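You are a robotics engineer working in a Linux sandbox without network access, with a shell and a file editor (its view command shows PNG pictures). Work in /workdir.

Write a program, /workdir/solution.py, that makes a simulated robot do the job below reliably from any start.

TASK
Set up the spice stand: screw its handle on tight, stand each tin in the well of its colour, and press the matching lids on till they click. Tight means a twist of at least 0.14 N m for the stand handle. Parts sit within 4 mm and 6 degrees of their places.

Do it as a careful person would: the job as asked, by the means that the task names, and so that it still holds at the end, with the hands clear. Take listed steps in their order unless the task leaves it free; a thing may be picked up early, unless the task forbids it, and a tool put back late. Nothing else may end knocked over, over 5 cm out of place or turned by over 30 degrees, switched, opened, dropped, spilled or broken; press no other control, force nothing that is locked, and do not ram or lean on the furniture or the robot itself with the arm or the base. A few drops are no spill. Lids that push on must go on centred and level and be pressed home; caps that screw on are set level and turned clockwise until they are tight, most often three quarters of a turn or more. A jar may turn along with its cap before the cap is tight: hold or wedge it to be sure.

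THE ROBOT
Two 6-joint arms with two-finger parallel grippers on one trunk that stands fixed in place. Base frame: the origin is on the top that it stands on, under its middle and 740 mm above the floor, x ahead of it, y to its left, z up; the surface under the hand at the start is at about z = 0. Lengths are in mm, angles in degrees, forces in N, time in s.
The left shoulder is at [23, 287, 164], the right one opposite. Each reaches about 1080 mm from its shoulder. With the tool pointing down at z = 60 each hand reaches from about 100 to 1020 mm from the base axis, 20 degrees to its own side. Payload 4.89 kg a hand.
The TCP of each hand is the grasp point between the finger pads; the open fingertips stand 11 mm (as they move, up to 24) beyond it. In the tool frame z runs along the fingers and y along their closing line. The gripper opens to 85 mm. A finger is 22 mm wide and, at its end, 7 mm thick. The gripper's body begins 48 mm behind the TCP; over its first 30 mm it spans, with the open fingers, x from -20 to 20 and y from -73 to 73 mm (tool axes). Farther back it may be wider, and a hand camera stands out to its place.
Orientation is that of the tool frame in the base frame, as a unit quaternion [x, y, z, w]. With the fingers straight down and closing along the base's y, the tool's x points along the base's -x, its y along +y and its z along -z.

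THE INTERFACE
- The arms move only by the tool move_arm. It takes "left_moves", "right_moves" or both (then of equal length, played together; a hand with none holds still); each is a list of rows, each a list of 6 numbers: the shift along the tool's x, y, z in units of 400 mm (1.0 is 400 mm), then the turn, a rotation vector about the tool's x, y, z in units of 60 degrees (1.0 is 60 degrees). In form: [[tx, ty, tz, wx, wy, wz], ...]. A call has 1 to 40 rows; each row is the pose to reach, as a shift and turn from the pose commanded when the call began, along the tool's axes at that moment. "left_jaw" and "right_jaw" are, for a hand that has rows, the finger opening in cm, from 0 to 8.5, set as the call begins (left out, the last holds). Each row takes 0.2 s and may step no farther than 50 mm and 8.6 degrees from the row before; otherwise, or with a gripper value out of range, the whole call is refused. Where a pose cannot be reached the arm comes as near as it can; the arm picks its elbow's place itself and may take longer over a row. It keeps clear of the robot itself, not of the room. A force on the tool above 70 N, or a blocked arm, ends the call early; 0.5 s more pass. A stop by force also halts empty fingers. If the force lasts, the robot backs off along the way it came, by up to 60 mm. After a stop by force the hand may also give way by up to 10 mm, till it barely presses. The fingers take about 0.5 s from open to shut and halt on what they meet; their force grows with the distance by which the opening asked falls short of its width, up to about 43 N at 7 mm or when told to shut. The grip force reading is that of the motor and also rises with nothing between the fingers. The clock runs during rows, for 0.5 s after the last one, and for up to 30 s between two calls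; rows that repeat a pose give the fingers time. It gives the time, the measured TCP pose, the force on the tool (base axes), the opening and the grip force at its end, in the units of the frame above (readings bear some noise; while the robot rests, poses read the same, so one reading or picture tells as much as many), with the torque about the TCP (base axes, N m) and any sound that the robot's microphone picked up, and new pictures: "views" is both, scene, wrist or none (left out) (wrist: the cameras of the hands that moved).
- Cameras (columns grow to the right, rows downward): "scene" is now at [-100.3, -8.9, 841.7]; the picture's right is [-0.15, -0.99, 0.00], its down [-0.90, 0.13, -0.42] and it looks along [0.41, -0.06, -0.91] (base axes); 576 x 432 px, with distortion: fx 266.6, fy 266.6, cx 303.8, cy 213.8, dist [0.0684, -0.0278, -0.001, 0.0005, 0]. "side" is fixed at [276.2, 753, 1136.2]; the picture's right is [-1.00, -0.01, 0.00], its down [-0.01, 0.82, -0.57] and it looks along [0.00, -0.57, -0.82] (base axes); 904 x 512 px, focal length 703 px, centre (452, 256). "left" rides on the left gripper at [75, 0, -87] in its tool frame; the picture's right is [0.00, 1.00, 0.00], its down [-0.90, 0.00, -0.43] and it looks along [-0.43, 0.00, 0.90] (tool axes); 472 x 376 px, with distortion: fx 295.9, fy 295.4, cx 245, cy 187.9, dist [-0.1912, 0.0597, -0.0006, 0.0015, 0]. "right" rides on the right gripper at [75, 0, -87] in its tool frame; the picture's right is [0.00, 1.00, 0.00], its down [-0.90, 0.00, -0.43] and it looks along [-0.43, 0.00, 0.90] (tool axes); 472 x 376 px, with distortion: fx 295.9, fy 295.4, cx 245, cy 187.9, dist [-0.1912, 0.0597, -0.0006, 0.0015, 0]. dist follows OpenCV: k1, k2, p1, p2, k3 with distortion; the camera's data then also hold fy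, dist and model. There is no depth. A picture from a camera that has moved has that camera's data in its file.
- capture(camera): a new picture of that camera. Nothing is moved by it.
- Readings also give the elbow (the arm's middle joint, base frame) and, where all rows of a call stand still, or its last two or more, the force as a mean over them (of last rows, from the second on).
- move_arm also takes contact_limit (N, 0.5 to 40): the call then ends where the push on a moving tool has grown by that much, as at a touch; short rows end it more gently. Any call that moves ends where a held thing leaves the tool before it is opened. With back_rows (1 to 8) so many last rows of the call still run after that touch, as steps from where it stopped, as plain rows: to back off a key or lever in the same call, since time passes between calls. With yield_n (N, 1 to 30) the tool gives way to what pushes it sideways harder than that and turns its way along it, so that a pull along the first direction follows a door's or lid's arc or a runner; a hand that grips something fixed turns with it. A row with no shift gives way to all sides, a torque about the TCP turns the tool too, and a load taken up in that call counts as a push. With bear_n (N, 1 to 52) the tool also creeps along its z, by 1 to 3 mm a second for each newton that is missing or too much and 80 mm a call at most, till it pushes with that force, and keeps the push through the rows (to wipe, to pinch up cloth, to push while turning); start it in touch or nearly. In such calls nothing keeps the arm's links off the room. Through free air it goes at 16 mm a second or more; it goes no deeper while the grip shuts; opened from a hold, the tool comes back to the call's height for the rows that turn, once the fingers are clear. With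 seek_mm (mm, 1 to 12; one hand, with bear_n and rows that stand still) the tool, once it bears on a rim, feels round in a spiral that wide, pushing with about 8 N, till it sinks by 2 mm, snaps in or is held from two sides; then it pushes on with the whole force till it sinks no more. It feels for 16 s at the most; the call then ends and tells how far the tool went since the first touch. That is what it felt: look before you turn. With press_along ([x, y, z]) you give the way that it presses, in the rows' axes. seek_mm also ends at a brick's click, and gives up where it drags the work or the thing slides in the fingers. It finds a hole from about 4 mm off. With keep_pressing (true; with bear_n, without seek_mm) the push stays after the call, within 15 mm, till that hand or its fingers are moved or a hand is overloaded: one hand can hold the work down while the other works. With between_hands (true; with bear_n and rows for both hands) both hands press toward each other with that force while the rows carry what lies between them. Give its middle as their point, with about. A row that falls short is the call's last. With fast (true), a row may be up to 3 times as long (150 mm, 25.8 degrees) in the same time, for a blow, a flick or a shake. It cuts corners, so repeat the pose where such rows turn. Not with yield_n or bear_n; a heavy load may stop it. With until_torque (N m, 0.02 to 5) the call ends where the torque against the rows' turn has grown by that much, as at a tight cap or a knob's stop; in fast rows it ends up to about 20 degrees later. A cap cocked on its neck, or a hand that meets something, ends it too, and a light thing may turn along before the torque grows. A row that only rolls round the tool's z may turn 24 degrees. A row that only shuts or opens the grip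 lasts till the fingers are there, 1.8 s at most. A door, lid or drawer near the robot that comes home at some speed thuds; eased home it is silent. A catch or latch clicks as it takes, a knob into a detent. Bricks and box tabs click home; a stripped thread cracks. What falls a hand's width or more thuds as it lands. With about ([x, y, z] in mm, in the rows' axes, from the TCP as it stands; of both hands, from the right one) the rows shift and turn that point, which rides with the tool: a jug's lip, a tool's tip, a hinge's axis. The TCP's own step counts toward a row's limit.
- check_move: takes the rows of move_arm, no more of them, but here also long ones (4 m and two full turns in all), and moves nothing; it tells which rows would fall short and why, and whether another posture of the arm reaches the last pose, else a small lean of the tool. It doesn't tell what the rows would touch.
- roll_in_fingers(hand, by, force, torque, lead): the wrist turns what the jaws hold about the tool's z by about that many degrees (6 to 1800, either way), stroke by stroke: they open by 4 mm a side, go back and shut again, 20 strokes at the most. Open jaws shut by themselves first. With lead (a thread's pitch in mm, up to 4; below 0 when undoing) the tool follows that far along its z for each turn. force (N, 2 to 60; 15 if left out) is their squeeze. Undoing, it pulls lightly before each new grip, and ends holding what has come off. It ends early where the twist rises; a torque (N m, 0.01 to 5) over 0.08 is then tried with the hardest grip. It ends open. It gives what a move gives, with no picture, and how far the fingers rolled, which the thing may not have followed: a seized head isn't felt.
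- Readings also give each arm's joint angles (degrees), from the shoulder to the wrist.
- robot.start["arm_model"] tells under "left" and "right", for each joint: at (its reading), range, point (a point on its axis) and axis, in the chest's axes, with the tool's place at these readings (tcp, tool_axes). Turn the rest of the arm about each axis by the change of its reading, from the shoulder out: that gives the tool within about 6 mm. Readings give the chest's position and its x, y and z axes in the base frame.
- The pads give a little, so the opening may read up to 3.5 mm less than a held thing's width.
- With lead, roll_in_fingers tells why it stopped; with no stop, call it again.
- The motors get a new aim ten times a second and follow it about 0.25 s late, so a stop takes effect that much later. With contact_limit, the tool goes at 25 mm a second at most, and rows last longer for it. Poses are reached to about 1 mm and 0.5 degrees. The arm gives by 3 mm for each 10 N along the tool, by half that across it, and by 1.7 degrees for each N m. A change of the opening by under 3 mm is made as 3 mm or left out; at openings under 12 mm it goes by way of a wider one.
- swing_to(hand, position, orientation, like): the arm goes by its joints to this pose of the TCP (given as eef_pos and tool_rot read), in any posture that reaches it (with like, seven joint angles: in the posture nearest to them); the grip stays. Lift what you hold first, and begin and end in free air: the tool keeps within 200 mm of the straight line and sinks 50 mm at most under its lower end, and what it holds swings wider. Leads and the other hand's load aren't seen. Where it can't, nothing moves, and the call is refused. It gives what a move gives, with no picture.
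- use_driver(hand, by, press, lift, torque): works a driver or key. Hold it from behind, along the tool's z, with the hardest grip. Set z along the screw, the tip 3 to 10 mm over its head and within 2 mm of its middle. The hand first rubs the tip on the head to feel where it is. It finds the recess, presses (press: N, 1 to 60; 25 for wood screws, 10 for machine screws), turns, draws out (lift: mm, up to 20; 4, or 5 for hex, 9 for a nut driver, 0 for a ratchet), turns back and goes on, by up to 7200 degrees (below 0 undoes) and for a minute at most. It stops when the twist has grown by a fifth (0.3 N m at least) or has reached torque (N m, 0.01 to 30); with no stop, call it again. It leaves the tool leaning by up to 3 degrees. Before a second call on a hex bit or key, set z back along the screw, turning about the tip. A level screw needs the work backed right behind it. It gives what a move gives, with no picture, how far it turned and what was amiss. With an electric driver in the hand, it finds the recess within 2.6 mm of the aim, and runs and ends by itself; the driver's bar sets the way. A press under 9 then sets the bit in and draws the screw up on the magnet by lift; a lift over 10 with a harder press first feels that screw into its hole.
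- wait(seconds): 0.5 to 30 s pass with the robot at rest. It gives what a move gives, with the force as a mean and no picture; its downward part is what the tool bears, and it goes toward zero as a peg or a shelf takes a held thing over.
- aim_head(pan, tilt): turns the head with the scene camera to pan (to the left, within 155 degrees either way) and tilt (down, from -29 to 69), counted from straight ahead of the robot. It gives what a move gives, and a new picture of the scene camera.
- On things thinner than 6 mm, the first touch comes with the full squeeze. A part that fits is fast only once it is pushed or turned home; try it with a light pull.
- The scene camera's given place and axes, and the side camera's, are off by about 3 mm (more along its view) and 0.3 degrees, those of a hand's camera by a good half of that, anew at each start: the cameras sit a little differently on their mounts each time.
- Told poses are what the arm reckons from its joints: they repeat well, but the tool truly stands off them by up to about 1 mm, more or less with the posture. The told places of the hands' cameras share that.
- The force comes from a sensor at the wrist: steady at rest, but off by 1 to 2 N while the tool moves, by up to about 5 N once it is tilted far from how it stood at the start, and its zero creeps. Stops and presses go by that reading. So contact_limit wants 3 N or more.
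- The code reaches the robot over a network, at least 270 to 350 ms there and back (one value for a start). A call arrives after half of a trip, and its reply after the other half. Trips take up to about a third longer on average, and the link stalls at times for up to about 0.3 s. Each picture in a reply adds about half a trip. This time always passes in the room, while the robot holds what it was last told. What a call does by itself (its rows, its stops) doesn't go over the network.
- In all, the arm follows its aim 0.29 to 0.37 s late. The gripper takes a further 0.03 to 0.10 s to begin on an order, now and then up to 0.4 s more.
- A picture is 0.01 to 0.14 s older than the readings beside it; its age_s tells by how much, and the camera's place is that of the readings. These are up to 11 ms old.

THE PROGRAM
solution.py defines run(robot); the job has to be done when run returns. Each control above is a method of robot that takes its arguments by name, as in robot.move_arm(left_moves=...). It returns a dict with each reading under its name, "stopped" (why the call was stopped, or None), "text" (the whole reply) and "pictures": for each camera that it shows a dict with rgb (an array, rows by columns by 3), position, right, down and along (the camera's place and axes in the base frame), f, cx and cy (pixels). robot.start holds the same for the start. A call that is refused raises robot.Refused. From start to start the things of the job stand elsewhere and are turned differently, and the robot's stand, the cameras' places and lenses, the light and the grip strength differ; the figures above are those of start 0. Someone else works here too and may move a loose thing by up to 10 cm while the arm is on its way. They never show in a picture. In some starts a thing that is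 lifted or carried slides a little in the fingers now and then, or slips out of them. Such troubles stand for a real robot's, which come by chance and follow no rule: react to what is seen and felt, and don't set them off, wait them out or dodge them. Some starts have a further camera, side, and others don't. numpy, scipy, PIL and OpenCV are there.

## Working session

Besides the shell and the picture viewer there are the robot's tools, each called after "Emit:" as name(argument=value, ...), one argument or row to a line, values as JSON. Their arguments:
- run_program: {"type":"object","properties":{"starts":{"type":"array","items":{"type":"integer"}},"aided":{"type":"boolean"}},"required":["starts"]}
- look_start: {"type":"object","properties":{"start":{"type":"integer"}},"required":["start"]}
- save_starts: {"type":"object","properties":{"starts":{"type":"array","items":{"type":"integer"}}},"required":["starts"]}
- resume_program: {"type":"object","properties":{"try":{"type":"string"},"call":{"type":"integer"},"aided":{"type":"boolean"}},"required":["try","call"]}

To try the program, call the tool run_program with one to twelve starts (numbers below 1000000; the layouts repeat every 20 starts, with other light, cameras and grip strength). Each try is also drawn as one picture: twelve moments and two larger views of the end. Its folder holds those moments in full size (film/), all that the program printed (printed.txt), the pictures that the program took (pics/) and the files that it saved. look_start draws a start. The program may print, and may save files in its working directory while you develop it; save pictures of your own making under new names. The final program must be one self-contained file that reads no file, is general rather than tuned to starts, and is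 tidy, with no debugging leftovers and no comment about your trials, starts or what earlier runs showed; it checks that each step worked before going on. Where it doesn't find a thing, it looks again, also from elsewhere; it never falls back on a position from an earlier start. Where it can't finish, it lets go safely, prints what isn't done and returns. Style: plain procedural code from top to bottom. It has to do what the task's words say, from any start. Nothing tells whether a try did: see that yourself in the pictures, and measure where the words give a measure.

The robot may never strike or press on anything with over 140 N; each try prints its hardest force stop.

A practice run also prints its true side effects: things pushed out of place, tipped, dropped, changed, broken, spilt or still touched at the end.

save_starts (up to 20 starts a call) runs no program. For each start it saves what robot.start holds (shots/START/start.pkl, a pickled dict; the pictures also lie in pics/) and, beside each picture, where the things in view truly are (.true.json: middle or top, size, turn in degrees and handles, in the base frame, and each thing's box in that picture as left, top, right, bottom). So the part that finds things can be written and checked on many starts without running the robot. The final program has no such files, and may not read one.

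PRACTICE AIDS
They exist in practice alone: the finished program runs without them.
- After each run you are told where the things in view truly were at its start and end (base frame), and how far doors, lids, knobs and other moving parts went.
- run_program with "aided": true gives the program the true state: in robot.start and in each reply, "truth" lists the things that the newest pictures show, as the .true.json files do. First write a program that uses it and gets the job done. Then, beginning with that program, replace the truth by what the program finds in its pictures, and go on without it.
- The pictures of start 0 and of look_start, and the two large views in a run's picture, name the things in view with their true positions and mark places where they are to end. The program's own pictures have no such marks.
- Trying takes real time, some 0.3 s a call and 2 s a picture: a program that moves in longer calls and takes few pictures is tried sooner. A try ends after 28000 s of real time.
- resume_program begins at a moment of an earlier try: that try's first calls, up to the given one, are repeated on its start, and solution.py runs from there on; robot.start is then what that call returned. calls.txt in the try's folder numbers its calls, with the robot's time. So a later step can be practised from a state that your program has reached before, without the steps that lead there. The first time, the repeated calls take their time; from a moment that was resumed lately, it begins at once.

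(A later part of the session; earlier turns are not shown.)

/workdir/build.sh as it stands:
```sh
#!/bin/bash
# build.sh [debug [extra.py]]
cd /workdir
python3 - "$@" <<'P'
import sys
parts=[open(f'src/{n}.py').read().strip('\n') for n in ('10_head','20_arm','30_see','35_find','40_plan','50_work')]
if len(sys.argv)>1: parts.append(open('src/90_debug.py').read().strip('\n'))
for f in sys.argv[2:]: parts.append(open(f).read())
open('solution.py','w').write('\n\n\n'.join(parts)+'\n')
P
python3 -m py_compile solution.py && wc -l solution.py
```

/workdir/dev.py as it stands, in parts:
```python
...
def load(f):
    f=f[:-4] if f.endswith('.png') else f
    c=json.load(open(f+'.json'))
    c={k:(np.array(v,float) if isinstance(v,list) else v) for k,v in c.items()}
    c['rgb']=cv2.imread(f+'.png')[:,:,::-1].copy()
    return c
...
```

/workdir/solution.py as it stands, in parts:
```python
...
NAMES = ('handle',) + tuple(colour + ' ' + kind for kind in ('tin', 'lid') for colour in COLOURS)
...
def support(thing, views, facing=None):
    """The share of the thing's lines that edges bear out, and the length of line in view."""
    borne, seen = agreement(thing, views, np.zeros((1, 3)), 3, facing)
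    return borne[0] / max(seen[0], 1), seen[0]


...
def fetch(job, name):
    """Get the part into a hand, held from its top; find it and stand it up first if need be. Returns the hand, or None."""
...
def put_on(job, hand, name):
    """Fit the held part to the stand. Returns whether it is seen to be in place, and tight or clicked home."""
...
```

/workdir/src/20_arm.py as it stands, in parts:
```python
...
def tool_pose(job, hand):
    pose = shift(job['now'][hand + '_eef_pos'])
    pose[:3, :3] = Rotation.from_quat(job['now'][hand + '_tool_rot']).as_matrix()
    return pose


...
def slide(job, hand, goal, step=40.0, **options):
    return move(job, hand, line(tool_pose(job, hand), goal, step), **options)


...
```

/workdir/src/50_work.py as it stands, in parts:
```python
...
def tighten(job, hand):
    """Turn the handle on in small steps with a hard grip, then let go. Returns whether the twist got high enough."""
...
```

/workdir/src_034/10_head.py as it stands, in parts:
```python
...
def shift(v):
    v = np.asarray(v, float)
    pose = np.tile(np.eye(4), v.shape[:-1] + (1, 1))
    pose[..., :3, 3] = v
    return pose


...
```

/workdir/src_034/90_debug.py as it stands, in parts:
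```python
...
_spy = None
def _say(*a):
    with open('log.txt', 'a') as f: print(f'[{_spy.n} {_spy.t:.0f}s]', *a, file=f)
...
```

```bash
cd /workdir && cat src/10_head.py; grep -n "^def " src/20_arm.py src/30_see.py src/35_find.py src/40_plan.py | cut -c1-150
```

```text
"""Set up the spice stand: handle screwed on tight, tins in their wells, lids pressed home.

Lengths are in mm and angles in degrees. A pose is a 4 x 4 matrix in the base frame. Every part is
round, so its pose is the middle of its foot ('at') and the way its axis points ('axis').
"""
import cv2
import numpy as np
from scipy.optimize import linear_sum_assignment
from scipy.spatial.transform import Rotation

X, Y, Z = np.eye(3)
COLOURS = ('white', 'green', 'red', 'yellow', 'purple', 'black')  # The wells, clockwise.
NAMES = ('handle',) + tuple(colour + ' ' + kind for kind in ('tin', 'lid') for colour in COLOURS)

# The parts: outlines as (height, radius).
OUTLINE = {
    'tin': np.array([(0, 23), (52, 23)], float),
    'lid': np.array([(0, 25.5), (14, 25.5)], float),
    'handle': np.array([(0, 16), (7, 16), (17, 11), (60, 10.8), (69, 14.5), (85, 14.5), (93, 10)], float),
}
HEIGHT = {kind: outline[-1, 0] for kind, outline in OUTLINE.items()}
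RADIUS = {kind: outline[:, 1].max() for kind, outline in OUTLINE.items()}
STAND_RADIUS, STAND_HEIGHT, STUD_HEIGHT = 108.0, 26.0, 40.0
WELL_RING, WELL_RADIUS, WELL_FLOOR = 72.0, 24.7, 12.0
BOARD_HALF, BOARD_TOP = np.array([150.0, 350.0]), 10.0
LEAFLET_HALF, LEAFLET_TOP, LEAFLET_LEAN, LEAFLET_DEPTH = 210.0, 265.0, 134.0, 193.0

# What the cameras see of round things: sections from the foot's middle over the side to the top's middle,
# as (height, radius, whether a line shows there: 1 all round, 2 on the near side alone).
SECTION = {
    'tin': [(0.5, 0, 0), (0.5, 22.5, 1), (15.3, 23.1, 1), (38.3, 23, 1), (48.5, 22.6, 0), (52, 21.1, 1), (52, 0, 0)],
    'white tin': [(0.5, 0, 0), (0.5, 22.7, 1), (15.3, 23.1, 1), (38, 23, 1), (51.5, 22.45, 0), (52, 21.6, 2), (52, 0, 0)],
    'lid': [(0, 0, 0), (0, 25.5, 1), (12, 25.45, 0), (14, 24.45, 1), (14, 0, 0)],
    'handle': [(0, 0, 0), (0, 16, 1), (7, 16, 1), (17, 11, 0), (45, 9.1, 0), (60, 10.8, 0), (69, 14.2, 0), (85, 14.6, 0),
               (92.6, 9.8, 1), (92.6, 0, 0)],
    'stand': [(1.5, 0, 0), (1.5, 107.7, 0), (21.4, 108, 0), (26, 103, 0), (26, 0, 0)],
    'well': [(26, 27.5, 0), (23.4, 24.35, 0), (13, 23.6, 1), (13, 0, 0)],
    'filled well': [(55, 23.5, 0), (65, 23.5, 1), (65, 0, 0)],
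    'disc': [(26.3, 20, 0), (26.3, 16.1, 1), (26.3, 0, 0)],
}

# How far a fit may take a thing along and about the x, y and z axes.
SEATED, STANDING = (3, 3, 0.1, 0.001, 0.001, 0.001), (10, 10, 0.01, 0.001, 0.001, 8)
RESTING, LOOSE = (10, 10, 0.01, 8, 8, 8), (10, 10, 4, 8, 8, 8)

CELL = 4  # The side of a cell in maps of the table.
FLATTEST = 64  # How far from straight down a line of sight may lean in a search.
# Tints as (log of brightness against the board, redness, yellowness), and how much they vary with the light.
PAINT = {'white': (-0.15, 0.01, 0.01), 'green': (-0.95, -0.37, 0.38), 'red': (-1.0, 0.8, 0.04),
         'yellow': (-0.6, 0.23, 0.64), 'purple': (-0.85, 0.26, -0.43), 'black': (-1.22, 0.01, -0.01)}
SPICE = {'white': (0.0, 0.0, -0.01), 'green': (-0.75, -0.09, 0.36), 'red': (-0.85, 0.75, 0.08),
         'yellow': (-0.55, 0.34, 0.62), 'purple': (-1.05, 0.38, -0.07), 'black': (-1.25, 0.05, 0.02)}
STEEL = ((-1.05, 0.19, 0.13), (-0.7, 0.03, 0.02))  # A tin's bottom mirrors the table or the board.
BRASS, TINT_SPREAD = (-0.8, 0.25, 0.5), np.array([0.4, 0.13, 0.13])

# Grips as (height on the part, how far the fingertips reach past it): along the part's axis, and slanted to it.
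GRIP_ON_TOP = {'tin': (38, 11), 'lid': (8, 5.5), 'handle': (78, 13)}
GRIPS_ASKEW = {'tin': ((28, 12), (40, 12), (16, 12)), 'lid': ((17, 8),), 'handle': ((44, 6), (27, 6), (77, 7))}
# How far a part goes in after passing the rim of its well, its tin or the stud.
ENTRY = {'tin': 14.0, 'lid': 11.0, 'handle': 10.0}
BEAD = 1.4  # How much higher a lid sits before it clicks.
PITCH, THREAD, TIGHT = 1.25, 3.5, 0.16  # mm a turn, mm of thread, N m.

# The robot.
SIDE = {'left': 1, 'right': -1}
OTHER = {'left': 'right', 'right': 'left'}
SHOULDER = np.array([60.0, 420.0, 163.9])
UPPER_ARM, FOREARM, SIDEWAYS, WRIST, HAND = 425.0, 392.2, 134.0, 100.0, 241.8
JOINT_LOW, JOINT_HIGH = np.array([(-165, -90, 15, -60, -68, -171), (165, 105, 158, 265, 68, 171)])
CAMERA_AT, CAMERA_LEAN = np.array([75.0, 0.0, -87.4]), 25.48
# Places (x, y to the hand's side, z) and pitches of a hand's camera for the first look at the table.
OVERVIEWS = ((330, 330, 415, 24), (240, 290, 460, 0), (280, 70, 440, 8))
OVERVIEW_OFFSETS = ((0, 0, 0), (-50, 60, -30))
# Where an idle arm waits: (heading, reach, height).
PARKING = {'left': ((25, 360, 290), (110, 380, 290), (-20, 300, 330)),
           'right': ((-20, 360, 290), (15, 300, 330), (-45, 300, 290))}


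# ---------------------------------------------------------------- geometry

def unit(v):
    return v / np.maximum(np.linalg.norm(v, axis=-1, keepdims=True), 1e-9)


def dot(a, b):
    return (a * b).sum(-1)


def level_gap(a, b):
    return np.linalg.norm((a - b)[..., :2], axis=-1)


def angle(a, b):
    return np.degrees(np.arccos(np.clip(dot(unit(a), unit(b)), -1, 1)))


def heading(degrees):
    a = np.radians(degrees)
    return np.stack([np.cos(a), np.sin(a), 0 * a], -1)


def shift(v):
    v = np.asarray(v, float)
    pose = np.tile(np.eye(4), v.shape[:-1] + (1, 1))
    pose[..., :3, 3] = v
    return pose


def turn(axis, degrees):
    vector = np.multiply.outer(np.asarray(degrees, float), axis)
    pose = shift(0 * vector)
    pose[..., :3, :3] = Rotation.from_rotvec(vector, degrees=True).as_matrix()
    return pose


def frame(at, axis):
    """A pose with z along the axis and y level."""
    y = np.cross(Z, axis)
    y = unit(y) if np.linalg.norm(y) > 1e-3 else Y
    pose = shift(at)
    pose[:3, :3] = np.stack([np.cross(y, axis), y, axis], 1)
    return pose


def apply(pose, points):
    return np.asarray(points, float) @ np.swapaxes(pose[..., :3, :3], -1, -2) + pose[..., None, :3, 3]


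def difference(a, b):
    """The shift and the rotation vector that lead from pose a to pose b, along the axes of a."""
    d = np.linalg.inv(a) @ b
    return d[..., :3, 3], Rotation.from_matrix(d[..., :3, :3]).as_rotvec(degrees=True)


def middle(part):
    return part['at'] + part['axis'] * HEIGHT[part['kind']] / 2


def top_of(part):
    return part['at'] + part['axis'] * HEIGHT[part['kind']]


def reversed_part(part):
    return dict(part, at=top_of(part), axis=-part['axis'])


def kind_of(name):
    return name.split()[-1]


def colour_of(name):
    return name.split()[0]


def moved(pose, part):
    return dict(part, at=apply(pose, [part['at']])[0], axis=pose[:3, :3] @ part['axis'])


def rod(a, b, radius=0.0, coat=0.0):
    """A solid: the cylinder from a to b with a rounded coat all over it."""
    a, b = np.broadcast_arrays(np.asarray(a, float), np.asarray(b, float))
    half = np.linalg.norm(b - a, axis=-1, keepdims=True) / 2
    return np.concatenate([(a + b) / 2, unit(b - a), half, half * 0 + radius, half * 0 + coat], -1)


def gap_to_rods(points, rods):
    """The distance from each point (..., n, 3) to the nearest of the rods (..., k, 9); negative inside."""
    d = points[..., :, None, :] - rods[..., None, :, :3]
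    along = dot(d, rods[..., None, :, 3:6])
    out = np.sqrt(np.maximum(dot(d, d) - along ** 2, 0)) - rods[..., None, :, 7]
    along = np.abs(along) - rods[..., None, :, 6]
    gap = np.minimum(np.maximum(along, out), 0) + np.hypot(np.maximum(along, 0), np.maximum(out, 0))
    return (gap - rods[..., None, :, 8]).min(-1)


def part_rods(part, coat=0.0):
    outline = OUTLINE[part['kind']]
    return [rod(part['at'] + part['axis'] * h0, part['at'] + part['axis'] * h1, max(r0, r1), coat)
            for (h0, r0), (h1, r1) in zip(outline, outline[1:])]


def in_plan(thing, points):
    """Points in the axes of the stand, the board or the leaflet."""
    return (np.asarray(points, float) - thing['at']) @ turn(Z, thing['yaw'])[:3, :3]


def well(stand, colour):
    """The middle of a well's floor."""
    return stand['at'] + WELL_RING * heading(stand['yaw'] - 60 * COLOURS.index(colour)) + WELL_FLOOR * Z


def gap_to_board(board, points):
    """The level distance to the board's edge; negative over the board."""
    return (np.abs(in_plan(board, points)[..., :2]) - BOARD_HALF).max(-1)


def ground(job, points):
    """The height of whatever lies under the points: the table, the board, the stand, or a part on the stand."""
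    level = np.where(gap_to_board(job['board'], points) < 0, BOARD_TOP, 0.0)
    if job['stand'] and (level_gap(points, job['stand']['at']) < STAND_RADIUS).any():
        discs = [(job['stand']['at'] + STAND_HEIGHT * Z, STAND_RADIUS)]
        discs += [(well(job['stand'], colour), WELL_RADIUS) for colour in COLOURS]
        discs += [(top_of(job['parts'][name]), RADIUS[kind_of(name)]) for name in NAMES if name in job['placed']]
        for top, radius in discs:
            level = np.where(level_gap(points, top) < radius, top[2], level)
    return level


def gap_to_leaflet(leaflet, points):
    x, y, z = np.moveaxis(in_plan(leaflet, points), -1, 0)
    front = (z * LEAFLET_LEAN - x * LEAFLET_TOP) / np.hypot(LEAFLET_LEAN, LEAFLET_TOP)
    return np.maximum.reduce([front, np.abs(y) - leaflet['half'], z - LEAFLET_TOP])


src/20_arm.py:3:def joints_for(hand, poses):
src/20_arm.py:22:def joint_room(joints):
src/20_arm.py:29:def arm_chain(hand, joints):
src/20_arm.py:51:def fingertip(opening):
src/20_arm.py:56:def hand_balls(opening):
src/20_arm.py:67:def part_balls(part):
src/20_arm.py:74:def arm_rods(hand, pose, opening=85.0):
src/20_arm.py:83:def parking_pose(hand, number):
src/20_arm.py:89:def fixed_rods(job):
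src/20_arm.py:95:def stand_rods(job, coat=0.0):
src/20_arm.py:100:def clearance(job, hand, poses, opening, skip=(), other=None):
src/20_arm.py:139:def tool_pose(job, hand):
src/20_arm.py:145:def opening_of(job, hand):
src/20_arm.py:149:def line(a, b, step=40.0):
src/20_arm.py:157:def sweep(hand, a, b):
src/20_arm.py:169:def rows_for(start, poses):
src/20_arm.py:178:def command(job, control, **arguments):
src/20_arm.py:188:def move(job, hand, poses, opening=None, **options):
src/20_arm.py:205:def slide(job, hand, goal, step=40.0, **options):
src/20_arm.py:209:def set_jaw(job, hand, opening):
src/20_arm.py:213:def alike(a, b, distance, degrees):
src/20_arm.py:218:def is_at(job, hand, goal):
src/20_arm.py:222:def path_through(hand, stops):
src/20_arm.py:229:def direct_ways(ends):
src/20_arm.py:235:def detours(job, hand, ends, opening):
src/20_arm.py:251:def route(job, hand, goal, opening):
src/20_arm.py:270:def falls_short(job, hand, path):
src/20_arm.py:280:def travel(job, hand, goal, opening=None, onward=None):
src/30_see.py:3:def camera_on_tool():
src/30_see.py:7:def view_of(job, hand, picture):
src/30_see.py:40:def project(view, points):
src/30_see.py:49:def sample(image, pixels):
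src/30_see.py:54:def cover(view, mask, centres, radii):
src/30_see.py:65:def pose_of(thing):
src/30_see.py:69:def round_lines(section, eye, step):
src/30_see.py:97:def straight_lines(corners, step):
src/30_see.py:106:def lines_of(thing, view, step):
src/30_see.py:134:def clear_of(view, things):
src/30_see.py:143:def measure(view, thing, reach):
src/30_see.py:167:def solve(rows, misses, weights, slack, so_far, spread):
src/30_see.py:177:def levers(points, across, scale, pose):
src/30_see.py:183:def nudged(thing, pivot, change):
src/30_see.py:190:def fit(thing, views, slack, reaches=(5, 3, 2, 2), axes=np.eye(4)):
src/30_see.py:203:def calibrate(job, hand, views):
src/30_see.py:223:def colour_at(views, points, normals):
src/30_see.py:234:def side_colour(part, views, heights):
src/30_see.py:240:def face_colour(at, normal, views, radius=17):
src/35_find.py:3:def grid(xs, ys):
src/35_find.py:8:def softened(views, blur):
src/35_find.py:14:def agreement(thing, views, shifts, step, facing=None):
src/35_find.py:37:def support(thing, views, facing=None):
src/35_find.py:43:def sweep_for(thing, views, shifts, yaws, blur):
src/35_find.py:51:def find_flat(thing, views, reach_x, reach_y, yaws):
src/35_find.py:60:def rim_points(part):
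src/35_find.py:65:def rest_heights(job, part, shifts):
src/35_find.py:71:def ways_to_lie(kind):
src/35_find.py:78:def levelled(job, part):
src/35_find.py:88:def leaning(job, part):
src/35_find.py:100:def settle(job, part, views):
src/35_find.py:120:def try_part(job, name, spot, views, soft):
src/35_find.py:141:def unlike(rgb, tint):
src/35_find.py:150:def likeness(part, views):
src/35_find.py:162:def evidence(part, views):
src/35_find.py:167:def on_the_table(job, views, known):
src/35_find.py:180:def plan_map(job, views, layer, height):
src/35_find.py:191:def disc(radius):
src/35_find.py:195:def greenness(view):
src/35_find.py:200:def find_cloth(job, views):
src/35_find.py:214:def busyness(view):
src/35_find.py:221:def find_parts(job, views):
src/35_find.py:252:def find_on_stand(job, name, views):
src/35_find.py:270:def glimpse(view, spot):
src/35_find.py:276:def board_white(job, view):
src/35_find.py:285:def unhidden(job, views, part):
src/35_find.py:292:def colour_costs(part, views):
src/35_find.py:307:def has_colour(part, views):
src/35_find.py:314:def far_rim(part, view, profile):
src/35_find.py:324:def hollowness(lid, view):
src/35_find.py:335:def spiciness(tin, views):
src/35_find.py:347:def right_way_round(part, views):
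src/35_find.py:355:def name_parts(job, views, found, names):
src/35_find.py:370:def missing(job):
src/35_find.py:374:def take_stock(job, views):
src/35_find.py:391:def name_afresh(job, views):
src/35_find.py:397:def wells_of(job):
src/35_find.py:401:def find_stand(job, views, near, reach):
src/35_find.py:415:def follow_stand(job, stand):
src/35_find.py:423:def in_hand(view, part):
src/40_plan.py:3:def ranked(job, hands, stages, cost, skip=()):
src/40_plan.py:19:def hands_for(at):
src/40_plan.py:23:def park(job, hand, spot=0):
src/40_plan.py:27:def make_way(job, hand, spot):
src/40_plan.py:32:def go_to_best(job, choices, poses, opening=None, onward=None):
src/40_plan.py:45:def grips_for(part):
src/40_plan.py:52:def grip_width(kind, grip):
src/40_plan.py:56:def grasps(part, grip):
src/40_plan.py:63:def plan_grasp(job, part, grip, hands, near=None):
src/40_plan.py:79:def grip_for(job, name, failed=()):
src/40_plan.py:86:def room_at(job, spots, skip=None):
src/40_plan.py:93:def free_spots(job, size, near):
src/40_plan.py:103:def placings(load, at, lying=False):
src/40_plan.py:112:def plan_set_down(job, hand, lying):
src/40_plan.py:128:def camera_pose(at, yaw, pitch):
```

```bash
cd /workdir && sed -n 1,60p src/35_find.py; sed -n 395,445p src/35_find.py; sed -n 60,222p src/30_see.py; sed -n 176,212p src/20_arm.py
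```

```text
# ---------------------------------------------------------------- finding things

def grid(xs, ys):
    x, y = np.meshgrid(xs, ys, indexing='ij')
    return np.stack([x, y, 0 * x], -1).reshape(-1, 3).astype(float)


def softened(views, blur):
    """The views with their edges smeared over about so many mm of the table."""
    return [dict(view, edges=cv2.GaussianBlur(view['edges'] * view['clear'][..., None], (0, 0),
                                              blur * view['focal'][0] / view['pose'][2, 3])) for view in views]


def agreement(thing, views, shifts, step, facing=None):
    """For each shift of the thing: the length of its lines that edges bear out, and the length in view.

    With facing, a direction in the pictures, the lines count as far as they run across it.
    """
    borne, seen = np.zeros((2, len(shifts)))
    for view in views:
        points, across, length = lines_of(thing, view, step)
        pixels = project(view, points)
        nx, ny = unit(project(view, points + across) - pixels).T
        if facing is not None:
            length = length * (nx * facing[0] + ny * facing[1]) ** 2
        if np.abs(shifts).max() < 50:
            pixels = pixels + np.tensordot(shifts, project(view, points + np.eye(3)[:, None]) - pixels, 1)
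        else:
            pixels = project(view, points + shifts[:, None])
        clear = sample(view['clear'], pixels) * length
        edges = sample(view['edges'], pixels)
        borne += dot(clear, edges[..., 0] * (nx * nx - ny * ny) + edges[..., 1] * 2 * nx * ny)
        seen += clear.sum(-1)
    return borne, seen


def support(thing, views, facing=None):
    """The share of the thing's lines that edges bear out, and the length of line in view."""
    borne, seen = agreement(thing, views, np.zeros((1, 3)), 3, facing)
    return borne[0] / max(seen[0], 1), seen[0]


def sweep_for(thing, views, shifts, yaws, blur):
    """The best of these shifts and turns of a thing that stands flat."""
    soft = softened(views, blur)
    scores = [agreement(dict(thing, yaw=yaw), soft, shifts, 4 * blur)[0] for yaw in yaws]
    best, k = np.unravel_index(np.argmax(scores), np.shape(scores))
    return dict(thing, at=thing['at'] + shifts[k], yaw=yaws[best])


def find_flat(thing, views, reach_x, reach_y, yaws):
    """Find the board, the leaflet or the stand within reach of where it is said to be."""
    thing = dict(thing, axis=Z)
    thing = sweep_for(thing, views, grid(np.arange(-reach_x, reach_x + 1, 8), np.arange(-reach_y, reach_y + 1, 8)), yaws, 6)
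    near = np.arange(-12, 13, 3)
    thing = sweep_for(thing, views, grid(near, near), thing['yaw'] + np.linspace(-1, 1, 7) * (yaws[1] - yaws[0]), 2.5)
    return fit(thing, views, STANDING)


def rim_points(part):


def wells_of(job):
    return ['filled well' if colour + ' tin' in job['placed'] else 'well' for colour in COLOURS]


def find_stand(job, views, near, reach):
    """The stand, turned so that its wells, or the tins and lids on them, have the colours that are seen."""
    wells = wells_of(job)
    yaws = np.arange(0, 60 if len(set(wells)) == 1 else 360, 12.0)
    stand = find_flat({'kind': 'stand', 'at': near, 'wells': wells}, views, reach, reach, yaws)
    choices = [dict(stand, yaw=stand['yaw'] + 60 * turns) for turns in range(6)]
    costs = np.zeros(6)
    for colour in COLOURS:
        tin, lid = (colour + ' ' + kind in job['placed'] for kind in ('tin', 'lid'))
        tint = (SPICE if tin and not lid else PAINT)[colour]
        costs += [unlike(face_colour(well(choice, colour) + tin * HEIGHT['tin'] * Z, Z, views), tint) for choice in choices]
    return fit(choices[costs.argmin()], views, STANDING)


def follow_stand(job, stand):
    """Note the stand's new place; what is on it has gone with it."""
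    motion = pose_of(stand) @ np.linalg.inv(pose_of(job['stand']))
    job['stand'] = stand
    for name in job['placed']:
        job['parts'][name] = moved(motion, job['parts'][name])


def in_hand(view, part):
    """The pose of a held part, which may have slid or swivelled between the pads."""
    tool, near = view['tool'], np.arange(-15, 15.1, 1.5)
    shifts = grid(near, near)[:, [0, 2, 1]] @ tool[:3, :3].T
    pads = tool @ shift(Z * (fingertip(view['opening']) - 8))
    soft = [dict(view, edges=cv2.GaussianBlur(view['edges'], (0, 0), 1.5))]
    guesses = []
    for swivel in range(-28, 29, 4):
        guess = moved(pads @ turn(Y, swivel) @ np.linalg.inv(pads), part)
        borne, seen = agreement(guess, soft, shifts, 3)
        score = (borne - 0.1 * seen).reshape(len(near), 3, -1)
        for band in range(3):
            best = shifts.reshape(len(near), 3, -1, 3)[:, band].reshape(-1, 3)[score[:, band].argmax()]
            guesses.append((score[:, band].max(), dict(guess, at=guess['at'] + best)))
    guesses = sorted(guesses, key=lambda guess: -guess[0])[:12]
    choices = [fit(guess, [view], (4, 0.7, 4, 0.3, 4, 0.3), (3, 2, 2), tool) for _, guess in guesses]
    choices.append(fit(part, [view], (2, 1, 0.5, 0.15, 0.2, 0.2), axes=tool))
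    worth = [support(choice, [view])[0] - 0.002 * angle(choice['axis'], part['axis']) for choice in choices]
    worth[-1] += 0.06
    return choices[int(np.argmax(worth))]
    pixels = project(view, rim[:, ray @ view['pose'][:3, 2] > 0.45]).reshape(-1, 2)
    if len(pixels):
        cv2.fillConvexPoly(mask, cv2.convexHull(pixels.round().astype(np.int32)), 0)


def pose_of(thing):
    return frame(thing['at'], thing['axis']) @ turn(Z, thing.get('yaw', 0))


def round_lines(section, eye, step):
    """The lines that a round thing shows from the eye, in its own axes: points, and the stretch of line at each."""
    h, r, marked = np.array(section, float).T
    side = unit(np.c_[np.diff(r), np.diff(h)])
    far, bearing = np.hypot(eye[0], eye[1]), np.degrees(np.arctan2(eye[1], eye[0]))
    count = int(2 * np.pi * r.max() / step)
    out = heading((np.arange(count) + 0.5) * 360 / count)
    facing = (side[:, 1:] * (out @ eye - r[:-1, None]) - side[:, :1] * (eye[2] - h[:-1, None])) / np.linalg.norm(eye)
    bend = side[:-1, 0] * side[1:, 1] - side[:-1, 1] * side[1:, 0]
    first, second = facing[:-1], facing[1:]
    marks = np.where(bend[:, None] > 0, np.maximum(first, second) > 0, np.minimum(first, second) > 0.03)
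    marks &= (marked[1:-1, None] == 1) | ((marked[1:-1, None] == 2) & (out @ eye > r[1:-1, None]))
    ring, k = np.nonzero(marks | ((bend[:, None] > 0) & (first * second < 0)))
    width = np.where(facing < 0, 1, np.minimum(facing * np.hypot(np.diff(r), np.diff(h))[:, None] * 100 / np.linalg.norm(eye), 1))
    apart = (width[ring, k] + width[ring + 1, k]) / 2
    points = [out[k] * r[ring + 1, None] + h[ring + 1, None] * Z]
    lines = [np.cross(Z, out[k]) * (apart * r[ring + 1])[:, None] * 2 * np.pi / count]
    for j in np.flatnonzero(side[:, 1] > 0):
        cosine = (r[j] + side[j, 0] / side[j, 1] * (eye[2] - h[j])) / max(far, 1e-3)
        if abs(cosine) < 1:
            pieces = int(np.hypot(h[j + 1] - h[j], r[j + 1] - r[j]) / step) + 1
            for way in heading(bearing + np.degrees(np.arccos(cosine)) * np.array([-1, 1])):
                piece = ((r[j + 1] - r[j]) * way + (h[j + 1] - h[j]) * Z) / pieces
                points.append(r[j] * way + h[j] * Z + np.outer(np.arange(pieces) + 0.5, piece))
                lines.append(np.tile(piece, (pieces, 1)))
    return np.vstack(points), np.vstack(lines)


def straight_lines(corners, step):
    points, lines = [], []
    for a, b in zip(corners, corners[1:]):
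        pieces = int(np.linalg.norm(b - a) / step) + 1
        points.append(a + np.outer(np.arange(pieces) + 0.5, b - a) / pieces)
        lines.append(np.tile((b - a) / pieces, (pieces, 1)))
    return np.vstack(points), np.vstack(lines)


def lines_of(thing, view, step):
    """The thing's lines in this view: points, the way across the line at each, and the length that each stands for."""
    pose, kind = pose_of(thing), thing['kind']
    eye = (view['pose'][:3, 3] - pose[:3, 3]) @ pose[:3, :3]
    if kind == 'board':
        corners = np.array([(1, 1, 1), (1, -1, 1), (-1, -1, 1), (-1, 1, 1), (1, 1, 1)]) * np.r_[BOARD_HALF, BOARD_TOP]
        points, lines = straight_lines(corners, step)
    elif kind == 'leaflet':
        corners = np.array([(1, 1, 1), (0, 1, 0), (0, -1, 0), (1, -1, 1)]) * [LEAFLET_LEAN, LEAFLET_HALF, LEAFLET_TOP]
        points, lines = straight_lines(corners, step)
    else:
        points, lines = round_lines(SECTION.get(thing.get('name'), SECTION[kind]), eye, step)
    if kind == 'stand':
        for name, offset in [(name, WELL_RING * heading(-60 * k)) for k, name in enumerate(thing['wells'])] + [('disc', 0)]:
            more = round_lines(SECTION[name], eye - offset, step)
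            points, lines = np.vstack([points, more[0] + offset]), np.vstack([lines, more[1]])
    if 'sunk' in thing:
        points, lines = points[points[:, 2] > thing['sunk']], lines[points[:, 2] > thing['sunk']]
    if kind == 'handle':
        h, r, _ = np.array(SECTION[kind]).T
        share = (h - points[:, 2:]) / (eye[2] - points[:, 2:] + 1e-6)
        passing = np.linalg.norm(points[:, None, :2] + share[..., None] * (eye - points)[:, None, :2], axis=-1)
        seen = ~((share > 1e-3) & (passing < r - 0.5)).any(-1)
        points, lines = points[seen], lines[seen]
    across = np.cross(lines, unit(points - eye)) @ pose[:3, :3].T
    return apply(pose, points), unit(across), np.linalg.norm(across, axis=-1)


def clear_of(view, things):
    """The view with these parts blanked out."""
    clear = view['clear'].copy()
    for part in things:
        balls = part_balls(part)
        cover(view, clear, balls[:, :3], balls[:, 3] + 4)
    return dict(view, clear=clear)


def measure(view, thing, reach):
    """For points on the thing's lines: the way across, pixels a mm, how far off an edge lies (pixels), and its weight."""
    size = np.linalg.norm(thing['at'] - view['pose'][:3, 3]) / view['focal'][0]
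    points, across, length = lines_of(thing, view, np.clip(3 * size, 1.5, 5))
    pixels = project(view, points)
    seen = (sample(view['clear'], pixels[None])[0] > 0) if len(points) else []
    points, across, length, pixels = points[seen], across[seen], length[seen], pixels[seen]
    if not len(points):
        return points, across, length, length, length
    normal = project(view, points + across) - pixels
    scale = np.linalg.norm(normal, axis=-1)
    normal = unit(normal)[:, None]
    offsets = np.arange(-reach - 1, reach + 1.1)
    spots = pixels[:, None] + normal * offsets[:, None]
    slopes = sample(view['slopes'], spots)
    over = slopes[..., :3] * normal[..., :1] + slopes[..., 3:] * normal[..., 1:]
    strength = np.sqrt(np.maximum(2 * dot(over, over) - dot(slopes, slopes), 0))
    before, here, after = strength[:, :-2], strength[:, 1:-1], strength[:, 2:]
    misses = offsets[1:-1] + np.clip((after - before) / (2 * np.maximum(2 * here - before - after, 1e-6)), -0.5, 0.5)
    worth = (here >= before) * (here > after) * sample(view['clear'], spots[:, 1:-1]) * (here / (here + 1)) ** 2
    best = np.arange(len(points)), np.argmax(worth * np.exp(-(misses / (reach + 1)) ** 2), 1)
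    return points, across, scale, misses[best], worth[best] * length * scale / 3


def solve(rows, misses, weights, slack, so_far, spread):
    """The change that best removes the misses, wild ones set aside, held back by the slack."""
    change = np.zeros(len(slack))
    hold = 1 / np.square(slack)
    for width in (2, 1.4, 1, 1):
        trust = weights / (1 + ((misses - rows @ change) / (spread * width)) ** 2) ** 2
        change = np.linalg.solve(rows.T @ (rows * trust[:, None]) + np.diag(hold), rows.T @ (trust * misses) - hold * so_far)
    return change


def levers(points, across, scale, pose):
    """How many pixels each point moves across its line for a mm along, or a degree about, each axis of the pose."""
    spin = np.radians(np.cross(points - pose[:3, 3], across))
    return np.c_[across @ pose[:3, :3], spin @ pose[:3, :3]] * scale[:, None]


def nudged(thing, pivot, change):
    motion = pivot @ shift(change[:3]) @ turn(change[3:], 1.0) @ np.linalg.inv(pivot)
    if 'yaw' in thing:
        return dict(thing, at=apply(motion, [thing['at']])[0], yaw=thing['yaw'] + change[5])
    return moved(motion, thing)


def fit(thing, views, slack, reaches=(5, 3, 2, 2), axes=np.eye(4)):
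    """Shift and turn the thing till its lines lie on the pictures' edges. Slack: how far it may go along and about the axes."""
    so_far = np.zeros(6)
    for reach in reaches:
        pivot = axes.copy()
        pivot[:3, 3] = middle(thing) if thing['kind'] in HEIGHT else thing['at']
        points, across, scale, misses, weights = map(np.concatenate, zip(*(measure(view, thing, reach) for view in views)))
        change = solve(levers(points, across, scale, pivot), misses, weights, slack, so_far, 0.4 * reach)
        so_far += change
        thing = nudged(thing, pivot, change)
    return thing


def calibrate(job, hand, views):
    """Find how the camera sits on this hand, from views of the stand with the hand turned different ways."""
    stand, so_far = job['stand'], np.zeros(12)
    for reach in (8, 6, 4, 3, 2, 2, 2):
        rows, misses, weights = [], [], []
        for view in views:
            points, across, scale, miss, weight = measure(view, stand, reach)
            rows.append(np.c_[levers(points, across, scale, shift(stand['at'])), -levers(points, across, scale, view['pose'])])
            misses.append(miss)
            weights.append(weight)
        slack = [20, 20, 0.01, 0.001, 0.001, 5, 1.5, 1.5, 3, 0.2, 0.2, 0.2]
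        change = solve(np.vstack(rows), np.concatenate(misses), np.concatenate(weights), slack, so_far, 0.4 * reach)
        so_far += change
        stand = nudged(stand, shift(stand['at']), change[:6])
        job['mount'][hand] = job['mount'][hand] @ shift(change[6:9]) @ turn(change[9:], 1.0)
        for view in views:
            view['pose'] = view['told'] @ job['mount'][hand]
    return stand




def command(job, control, **arguments):
    """Call one of the robot's controls. Returns why it was stopped or refused, or None."""
    try:
        job['now'] = getattr(job['robot'], control)(**arguments)
    except job['robot'].Refused as refusal:
        return str(refusal)
    job['heard'] += ' ' + str(job['now'].get('heard'))
    return job['now']['stopped']


def move(job, hand, poses, opening=None, **options):
    """Go through the poses. Returns why the move was stopped, or None."""
    if opening is not None:
        options[hand + '_jaw'] = float(np.clip(opening / 10, 0, 8.5))
    poses = list(poses) + [poses[-1]]
    while poses:
        start = tool_pose(job, hand)
        poses = list(line(start, poses[0]))[:-1] + poses
        rows = rows_for(start, poses[:40])
        rows = rows[np.maximum.accumulate(np.linalg.norm(rows[:, 3:], axis=1)) < 2.5]
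        stop = command(job, 'move_arm', **{hand + '_moves': rows.tolist()}, **options)
        if stop:
            return stop
        poses = poses[len(rows):]
    return None


def slide(job, hand, goal, step=40.0, **options):
    return move(job, hand, line(tool_pose(job, hand), goal, step), **options)


def set_jaw(job, hand, opening):
    return move(job, hand, [tool_pose(job, hand)], opening)
```

```bash
cd /workdir && for r in runs/029_* runs/031_* runs/034_*; do echo -n "$r: "; grep -h "twist\|roll_in" $r/log.txt | sed -e 's/.*twist \(-\?[0-9.]*\)$/\1/' -e 's/.*roll_in_fingers.*Mz \(-\?[0-9.]*\).*/[roll Mz \1]/' | tr '\n' ' '; echo; done; echo; for r in runs/035_*; do echo -n "$r: "; awk '$4=="roll_in_fingers"{n++; last=$1} $4=="capture" && last && !done {done=1; print n " rolls, " $1-last-4 " steps"}' $r/calls.txt; done
```

```text
runs/029_start63: [roll Mz -0.01] 0.22 0.43 [515 884s] cpu 52 real 1590 {'move_arm': (266, 958), 'check_move': (128, 117), 'capture': (116, 199), 'roll_in_fingers': (5, 258)} 
runs/029_start68: [roll Mz 0.01] 0.23 0.39 0.45 [420 772s] cpu 42 real 1481 {'move_arm': (229, 865), 'check_move': (81, 87), 'capture': (105, 189), 'roll_in_fingers': (5, 282)} 
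runs/029_start69: [roll Mz 0.0] 0.23 0.2 0.75 [455 840s] cpu 42 real 1555 {'move_arm': (250, 971), 'check_move': (89, 90), 'capture': (111, 194), 'roll_in_fingers': (5, 243)} 
runs/029_start70: [roll Mz 0.02] 0.24 0.23 0.44 [462 805s] cpu 45 real 1592 {'move_arm': (254, 971), 'check_move': (91, 96), 'capture': (112, 192), 'roll_in_fingers': (5, 271)} 
runs/029_start71: [roll Mz -0.02] 0.23 0.08 0.2 0.22 0.2 0.39 0.56 [450 826s] cpu 45 real 1591 {'move_arm': (249, 1002), 'check_move': (86, 83), 'capture': (110, 186), 'roll_in_fingers': (5, 262)} 
runs/029_start72: [roll Mz 0.02] 0.25 0.24 0.3 0.3 0.25 0.24 0.12 0.15 0.38 0.49 [429 822s] cpu 47 real 1480 {'move_arm': (240, 887), 'check_move': (79, 92), 'capture': (105, 184), 'roll_in_fingers': (5, 255)} 
runs/029_start73: [roll Mz 0.02] 0.26 0.24 0.46 [507 895s] cpu 46 real 1649 {'move_arm': (275, 1036), 'check_move': (109, 98), 'capture': (118, 196), 'roll_in_fingers': (5, 261)} 
runs/029_start75: [roll Mz 0.0] 0.24 0.24 0.23 0.38 0.29 [434 798s] cpu 37 real 1607 {'move_arm': (242, 1015), 'check_move': (82, 91), 'capture': (105, 197), 'roll_in_fingers': (5, 255)} 
runs/029_start76: [roll Mz 0.02] 0.27 0.24 0.49 [464 876s] cpu 41 real 1647 {'move_arm': (258, 1019), 'check_move': (88, 91), 'capture': (113, 203), 'roll_in_fingers': (5, 279)} 
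runs/029_start77: [roll Mz 0.01] 0.21 0.25 0.55 [444 817s] cpu 40 real 1593 {'move_arm': (246, 988), 'check_move': (84, 96), 'capture': (109, 211), 'roll_in_fingers': (5, 244)} 
runs/029_start78: [roll Mz 0.01] 0.24 0.38 0.55 [659 1150s] cpu 67 real 2057 {'move_arm': (353, 1325), 'check_move': (151, 147), 'capture': (150, 244), 'roll_in_fingers': (5, 258)} 
runs/029_start79: [roll Mz 0.01] 0.57 0.76 [423 823s] cpu 38 real 1493 {'move_arm': (234, 918), 'check_move': (79, 80), 'capture': (105, 194), 'roll_in_fingers': (5, 252)} 
runs/031_start80: [roll Mz -0.04] 0.21 0.22 0.24 0.19 0.14 0.32 0.54 [460 858s] cpu 46 real 1752 {'move_arm': (258, 1150), 'check_move': (87, 85), 'capture': (110, 194), 'roll_in_fingers': (5, 218)} 
runs/031_start81: [roll Mz 0.0] 0.21 0.24 0.24 0.56 [500 899s] cpu 50 real 1816 {'move_arm': (272, 1190), 'check_move': (99, 105), 'capture': (124, 212), 'roll_in_fingers': (5, 215)} 
runs/031_start82: [roll Mz -0.01] 0.23 0.24 0.23 0.25 0.25 0.45 [413 801s] cpu 43 real 1647 {'move_arm': (228, 1068), 'check_move': (79, 89), 'capture': (101, 186), 'roll_in_fingers': (5, 216)} 
runs/031_start83: [roll Mz -0.02] 0.22 0.21 0.35 0.43 [551 957s] cpu 61 real 1939 {'move_arm': (280, 1234), 'check_move': (148, 158), 'capture': (118, 195), 'roll_in_fingers': (5, 229)} 
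runs/031_start84: [roll Mz 0.01] 0.19 0.53 [509 894s] cpu 51 real 1845 {'move_arm': (279, 1198), 'check_move': (101, 111), 'capture': (124, 229), 'roll_in_fingers': (5, 219)} 
runs/031_start85: [roll Mz -0.01] 0.2 0.42 0.6 [454 816s] cpu 59 real 1786 {'move_arm': (245, 1122), 'check_move': (95, 112), 'capture': (109, 198), 'roll_in_fingers': (5, 227)} 
runs/031_start86: [roll Mz 0.0] 0.25 0.23 0.32 0.53 [551 986s] cpu 136 real 2031 {'move_arm': (289, 1227), 'check_move': (123, 187), 'capture': (134, 212), 'roll_in_fingers': (5, 222)} 
runs/031_start87: [roll Mz 0.0] 0.45 0.41 [439 785s] cpu 46 real 1609 {'move_arm': (242, 1011), 'check_move': (84, 86), 'capture': (108, 182), 'roll_in_fingers': (5, 228)} 
runs/031_start88: [roll Mz 0.01] 0.22 0.56 [405 777s] cpu 42 real 1629 {'move_arm': (222, 1045), 'check_move': (77, 86), 'capture': (101, 181), 'roll_in_fingers': (5, 233)} 
runs/031_start89: [roll Mz 0.0] 0.53 0.48 [454 864s] cpu 45 real 1770 {'move_arm': (252, 1158), 'check_move': (87, 104), 'capture': (110, 208), 'roll_in_fingers': (5, 214)} 
runs/031_start94: 
runs/031_start98: [roll Mz -0.01] 0.23 0.36 0.51 [489 904s] cpu 47 real 1774 {'move_arm': (273, 1158), 'check_move': (94, 96), 'capture': (117, 207), 'roll_in_fingers': (5, 229)} 
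runs/034_start103: [roll Mz -0.01] 0.21 0.24 0.23 0.68 [516 932s] cpu 53 real 1578 {'move_arm': (274, 959), 'check_move': (121, 114), 'capture': (116, 184), 'roll_in_fingers': (5, 242)} 
runs/034_start105: [roll Mz -0.01] 0.2 0.2 0.21 0.45 [450 771s] cpu 46 real 1312 {'move_arm': (245, 778), 'check_move': (91, 84), 'capture': (109, 175), 'roll_in_fingers': (5, 215)} 
runs/034_start106: [roll Mz -0.01] 0.24 0.24 0.45 [435 786s] cpu 63 real 1391 {'move_arm': (237, 823), 'check_move': (86, 96), 'capture': (107, 161), 'roll_in_fingers': (5, 224)} 
runs/034_start114: [roll Mz -0.01] 0.19 0.26 0.25 0.45 [490 885s] cpu 54 real 1445 {'move_arm': (272, 871), 'check_move': (95, 94), 'capture': (118, 182), 'roll_in_fingers': (5, 222)} 
runs/034_start90: [roll Mz -0.01] 0.23 0.23 0.36 0.31 [465 836s] cpu 45 real 1400 {'move_arm': (257, 864), 'check_move': (91, 88), 'capture': (112, 169), 'roll_in_fingers': (5, 214)} 
runs/034_start91: [roll Mz 0.0] 0.24 0.19 0.33 0.23 0.21 0.1 0.19 0.43 0.61 [439 810s] cpu 44 real 1443 {'move_arm': (247, 886), 'check_move': (82, 82), 'capture': (105, 166), 'roll_in_fingers': (5, 244)} 
runs/034_start92: [roll Mz -0.02] 0.21 0.21 0.23 0.42 [438 844s] cpu 47 real 1392 {'move_arm': (244, 840), 'check_move': (82, 84), 'capture': (107, 174), 'roll_in_fingers': (5, 225)} 
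runs/034_start93: [roll Mz 0.01] 0.27 0.23 0.39 0.46 [497 906s] cpu 45 real 1493 {'move_arm': (271, 934), 'check_move': (107, 96), 'capture': (114, 177), 'roll_in_fingers': (5, 223)} 
runs/034_start95: [roll Mz 0.0] 0.25 0.25 0.43 [434 799s] cpu 39 real 1369 {'move_arm': (242, 848), 'check_move': (82, 79), 'capture': (105, 168), 'roll_in_fingers': (5, 221)} 
runs/034_start96: [roll Mz 0.0] 0.22 0.24 0.17 0.2 0.49 [476 876s] cpu 43 real 1413 {'move_arm': (270, 895), 'check_move': (88, 81), 'capture': (113, 172), 'roll_in_fingers': (5, 202)} 
runs/034_start97: [roll Mz -0.01] 0.25 0.25 0.26 0.73 [574 970s] cpu 78 real 1631 {'move_arm': (312, 1001), 'check_move': (118, 120), 'capture': (139, 209), 'roll_in_fingers': (5, 200)} 
runs/034_start99: [roll Mz -0.01] 0.24 0.45 [516 884s] cpu 44 real 1437 {'move_arm': (270, 883), 'check_move': (119, 101), 'capture': (122, 183), 'roll_in_fingers': (5, 211)} 

runs/035_start120: 5 rolls, 3 steps
runs/035_start121: 5 rolls, 14 steps
runs/035_start122: 5 rolls, 7 steps
runs/035_start123: 5 rolls, 3 steps
runs/035_start124: 5 rolls, 3 steps
runs/035_start125: 5 rolls, 3 steps
runs/035_start126: 5 rolls, 2 steps
runs/035_start127: 5 rolls, 5 steps
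runs/035_start128: 5 rolls, 3 steps
runs/035_start129: 5 rolls, 9 steps
runs/035_start130: 5 rolls, 7 steps
runs/035_start131: 5 rolls, 2 steps
```

```bash
cd /workdir && cp -r src src_035 && cp solution.py solution_035.py && cat > src/b121.py <<'E'
def twist_on(job, hand):
    _say('twist', job['now'][hand + '_moment'], 'F', job['now'][hand + '_wrist_force'], 'z', job['now'][hand + '_eef_pos'][2], 'w', job['now'][hand + '_gripper_width'], job['now'][hand + '_grip_force'])
    return job['now'][hand + '_moment'][2]
_cs = check_stand
def check_stand(job, views, anew=False):
    o = _cs(job, views, anew)
    t = _spy.truth.get('stand', {})
    _say('check stand', o, job['stand']['at'].round(1), round(job['stand']['yaw'], 1), round(float(support(job['stand'], views)[0]), 2), 'true', t.get('centre'), t.get('yaw', t.get('turn')))
    return o
def assemble(job):
    done = []
    for name in NAMES[:2]:
        hand = fetch(job, name)
        if hand and put_on(job, hand, name):
            done.append(name)
    return done
E
./build.sh debug src/b121.py; python3 - <<'E'
import pickle
l=pickle.load(open('/workdir/runs/034_start97/log.pk','rb'))
print(l[-1]['truth']['stand']); print(l[-1]['truth']['handle'])
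E
```

```text
1947 solution.py
{'name': 'spice stand', 'centre': [312.0, 3.0, 30.0], 'size': [216.0, 216.0, 40.0], 'yaw': -95.0, 'tilt': 0, 'foot_top_z': [10.0, 50.0]}
{'name': 'stand handle', 'centre': [312.0, 3.0, 83.0], 'size': [32.0, 32.0, 93.0], 'yaw': -171.0, 'tilt': 0, 'foot_top_z': [36.0, 129.0]}
```

Emit:
run_program(
  starts=[121],
  aided=true,
)

```text
start 121: the program ran to its end; ended at 335 s after 148 calls; force stops 0; side effects: none; picture: runs/036_start121/film.png
truly, at the start (base frame, mm): spice stand middle [360.0, 36.0, 30.0], turned -90.0 degrees; yellow spice tin middle [382.0, 403.0, 32.0], turned -104.0 degrees; red spice tin middle [162.0, 188.0, 23.0], turned 87.0 degrees; green spice tin middle [535.0, 341.0, 31.0], turned 157.0 degrees; white spice tin middle [181.0, 327.0, 26.0], turned 14.0 degrees; black spice tin middle [451.0, 215.0, 36.0], turned -72.0 degrees; purple spice tin middle [347.0, 255.0, 36.0], turned -61.0 degrees; yellow tin lid middle [474.0, -293.0, 17.0], turned -135.0 degrees; red tin lid middle [478.0, -206.0, 17.0], turned 144.0 degrees; green tin lid middle [358.0, -129.0, 17.0], turned 90.0 degrees; white tin lid middle [448.0, -130.0, 17.0], turned 90.0 degrees; black tin lid middle [280.0, -131.0, 17.0], turned -31.0 degrees; purple tin lid middle [298.0, -282.0, 17.0], turned -152.0 degrees; stand handle middle [291.0, -203.0, 25.0], turned 90.0 degrees; spice stand leaflet middle [633.0, 45.0, 133.0], turned -91.0 degrees; white prep board middle [360.0, 36.0, 5.0], turned -90.0 degrees
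truly, at the end (base frame, mm): spice stand middle [359.0, 35.0, 30.0], turned -90.0 degrees; yellow spice tin middle [433.0, 430.0, 26.0], turned -79.0 degrees; red spice tin middle [162.0, 188.0, 23.0], turned 87.0 degrees; green spice tin middle [535.0, 341.0, 31.0], turned 157.0 degrees; white spice tin middle [360.0, 106.0, 48.0], turned -105.0 degrees; black spice tin middle [451.0, 215.0, 36.0], turned -72.0 degrees; purple spice tin middle [347.0, 255.0, 36.0], turned -61.0 degrees; yellow tin lid middle [474.0, -293.0, 17.0], turned -135.0 degrees; red tin lid middle [478.0, -206.0, 17.0], turned 144.0 degrees; green tin lid middle [358.0, -129.0, 17.0], turned 90.0 degrees; white tin lid middle [448.0, -130.0, 17.0], turned 90.0 degrees; black tin lid middle [280.0, -131.0, 17.0], turned -31.0 degrees; purple tin lid middle [298.0, -281.0, 17.0], turned -152.0 degrees; stand handle middle [359.0, 35.0, 83.0], turned -58.0 degrees; green napkin middle [338.0, -514.0, 23.0], its own corners [[353.0, -517.0, 1.0], [371.0, -410.0, 1.0], [306.0, -445.0, 14.0], [321.0, -633.0, 1.0]], 23% lying open
Not done: green tin, red tin, yellow tin, purple tin, black tin, white lid, green lid, red lid, yellow lid, purple lid, black lid
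```

```bash
cd /workdir && cut -c1-230 runs/036_start121/log.txt | grep -v examine; sed -n 85,112p runs/036_start121/calls.txt | tr '\n' '|'
```

```text
[24 28s] find stand [359.  33.  10.] 90 0.65
[44 62s] NAMING 13 13 missing []
[44 62s] survey True {'left': [1.5, 0.4, -0.6, -0.0, 0.2, 0.0], 'right': [0.2, -1.0, 1.1, -0.1, -0.1, -0.1]} stand [359.4  35.7  10. ] 89 missing []
[57 97s] pick handle 60 right 20.8 44
[66 113s] set down [ 386. -292.   94.]
[77 129s] pick handle 0 right 28.8 
[81 133s] check stand True [359.2  36.9  10. ] 89.5 0.86 true [360.0, 36.0, 30.0] -90.0
[83 135s] check stand True [359.1  36.9  10. ] 89.5 0.86 true [360.0, 36.0, 30.0] -90.0
[85 140s] short 0.6 off [ 0.1 -0.1] F [-0.1, -0.6, 0.6]
[86 140s] short 1.1 off [ 0.3 -0.2] F [-0.1, -0.6, 0.6]
[93 252s]    ! roll_in_fingers ['fingers rolled: 112.0', 'stopped: the twist at the wrist rose to the torque asked for'] [359.4, 35.4, 125.7] F [0.0, 0.0, 0.1] Mz 0.03 w 42.8
[95 256s] twist [0.02, -0.05, 0.22] F [-0.2, -0.1, 0.7] z 125.8 w 27.9 30.8
[96 257s] twist [-0.01, 0.03, 0.23] F [0.3, 0.0, 0.8] z 125.8 w 27.9 30.1
[97 259s] twist [-0.03, -0.01, 0.25] F [0.1, 0.0, 0.3] z 125.7 w 27.9 30.2
[98 261s] twist [0.16, 0.03, 0.34] F [0.4, -0.4, 0.4] z 125.6 w 27.9 30.3
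[99 263s] twist [0.07, 0.02, 0.52] F [0.7, -0.5, 0.4] z 125.5 w 28.3 31.1
[102 266s] check stand True [358.4  36.6  10. ] 89.4 0.8 true [359.0, 35.0, 30.0] -90.0
[102 266s] in place handle True [358.5, 36.5, 83.0] tilt 0 0.5 true [359.0, 35.0, 83.0] 0
[102 266s] == put_on handle True
[115 284s] pick white tin 60 left 45.1 28
[124 300s] set down [239. 190.  74.]
[135 316s] pick white tin 0 left 46.0 
[139 319s] check stand True [358.8  34.8  10. ] 89.5 0.83 true [359.0, 35.0, 30.0] -90.0
[141 321s] check stand True [358.7  34.9  10. ] 89.6 0.81 true [359.0, 35.0, 30.0] -90.0
[143 328s] short 1.5 off [-0.  -0.2] F [0.0, 0.9, 0.4]
[146 331s] check stand True [358.8  34.8  10. ] 89.6 0.67 true [359.0, 35.0, 30.0] -90.0
[146 331s] in place white tin True [359.5, 106.2, 48.0] tilt 0 0.71 true [360.0, 106.0, 48.0] 0
[146 331s] == put_on white tin True
[148 335s] cpu 25 real 612 {'move_arm': (76, 243), 'check_move': (34, 39), 'capture': (33, 48), 'roll_in_fingers': (5, 258)}
85 140.2 s move_arm|86 140.6 s capture|87 142.4 s move_arm|88 143.8 s move_arm|89 162.8 s roll_in_fingers|90 180.9 s roll_in_fingers|91 208.8 s roll_in_fingers|92 227.5 s roll_in_fingers|93 251.6 s roll_in_fingers|94 253.8 s move_arm|95 255.6 s move_arm|96 257.4 s move_arm|97 259.1 s move_arm|98 260.9 s move_arm|99 262.7 s move_arm|100 264.2 s move_arm|101 265.8 s move_arm|102 266.1 s capture|103 266.9 s check_move|104 270.7 s move_arm|105 271.0 s check_move|106 271.4 s check_move|107 274.3 s move_arm|108 274.6 s capture|109 276.6 s move_arm|110 277.0 s capture|111 278.8 s move_arm|112 281.4 s move_arm|
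```

```bash
cd /workdir && cat > src/b121b.py <<'E'
def twist_on(job, hand):
    t = _spy.truth
    _say('twist', job['now'][hand + '_moment'], 'F', job['now'][hand + '_wrist_force'], 'pos', job['now'][hand + '_eef_pos'], 'yaw', round(float(np.degrees(np.arctan2(*tool_pose(job, hand)[1::-1, 1]))), 1), 'w', job['now'][hand + '_gripper_width'], job['now'][hand + '_grip_force'])
    return job['now'][hand + '_moment'][2]
def _experiment(robot):
    job = {'robot': robot, 'now': robot.start, 'heard': '', 'width': 28.8}
    _say(robot.start['text'][-600:])
    _say(tighten(job, 'right'), job['heard'])
    slide(job, 'right', shift(70 * Z) @ tool_pose(job, 'right'))
    robot.capture(camera='right')
    _say(_spy.truth.get('stand'), _spy.truth.get('handle'))
E
./build.sh debug src/b121b.py
```

```text
1942 solution.py
```

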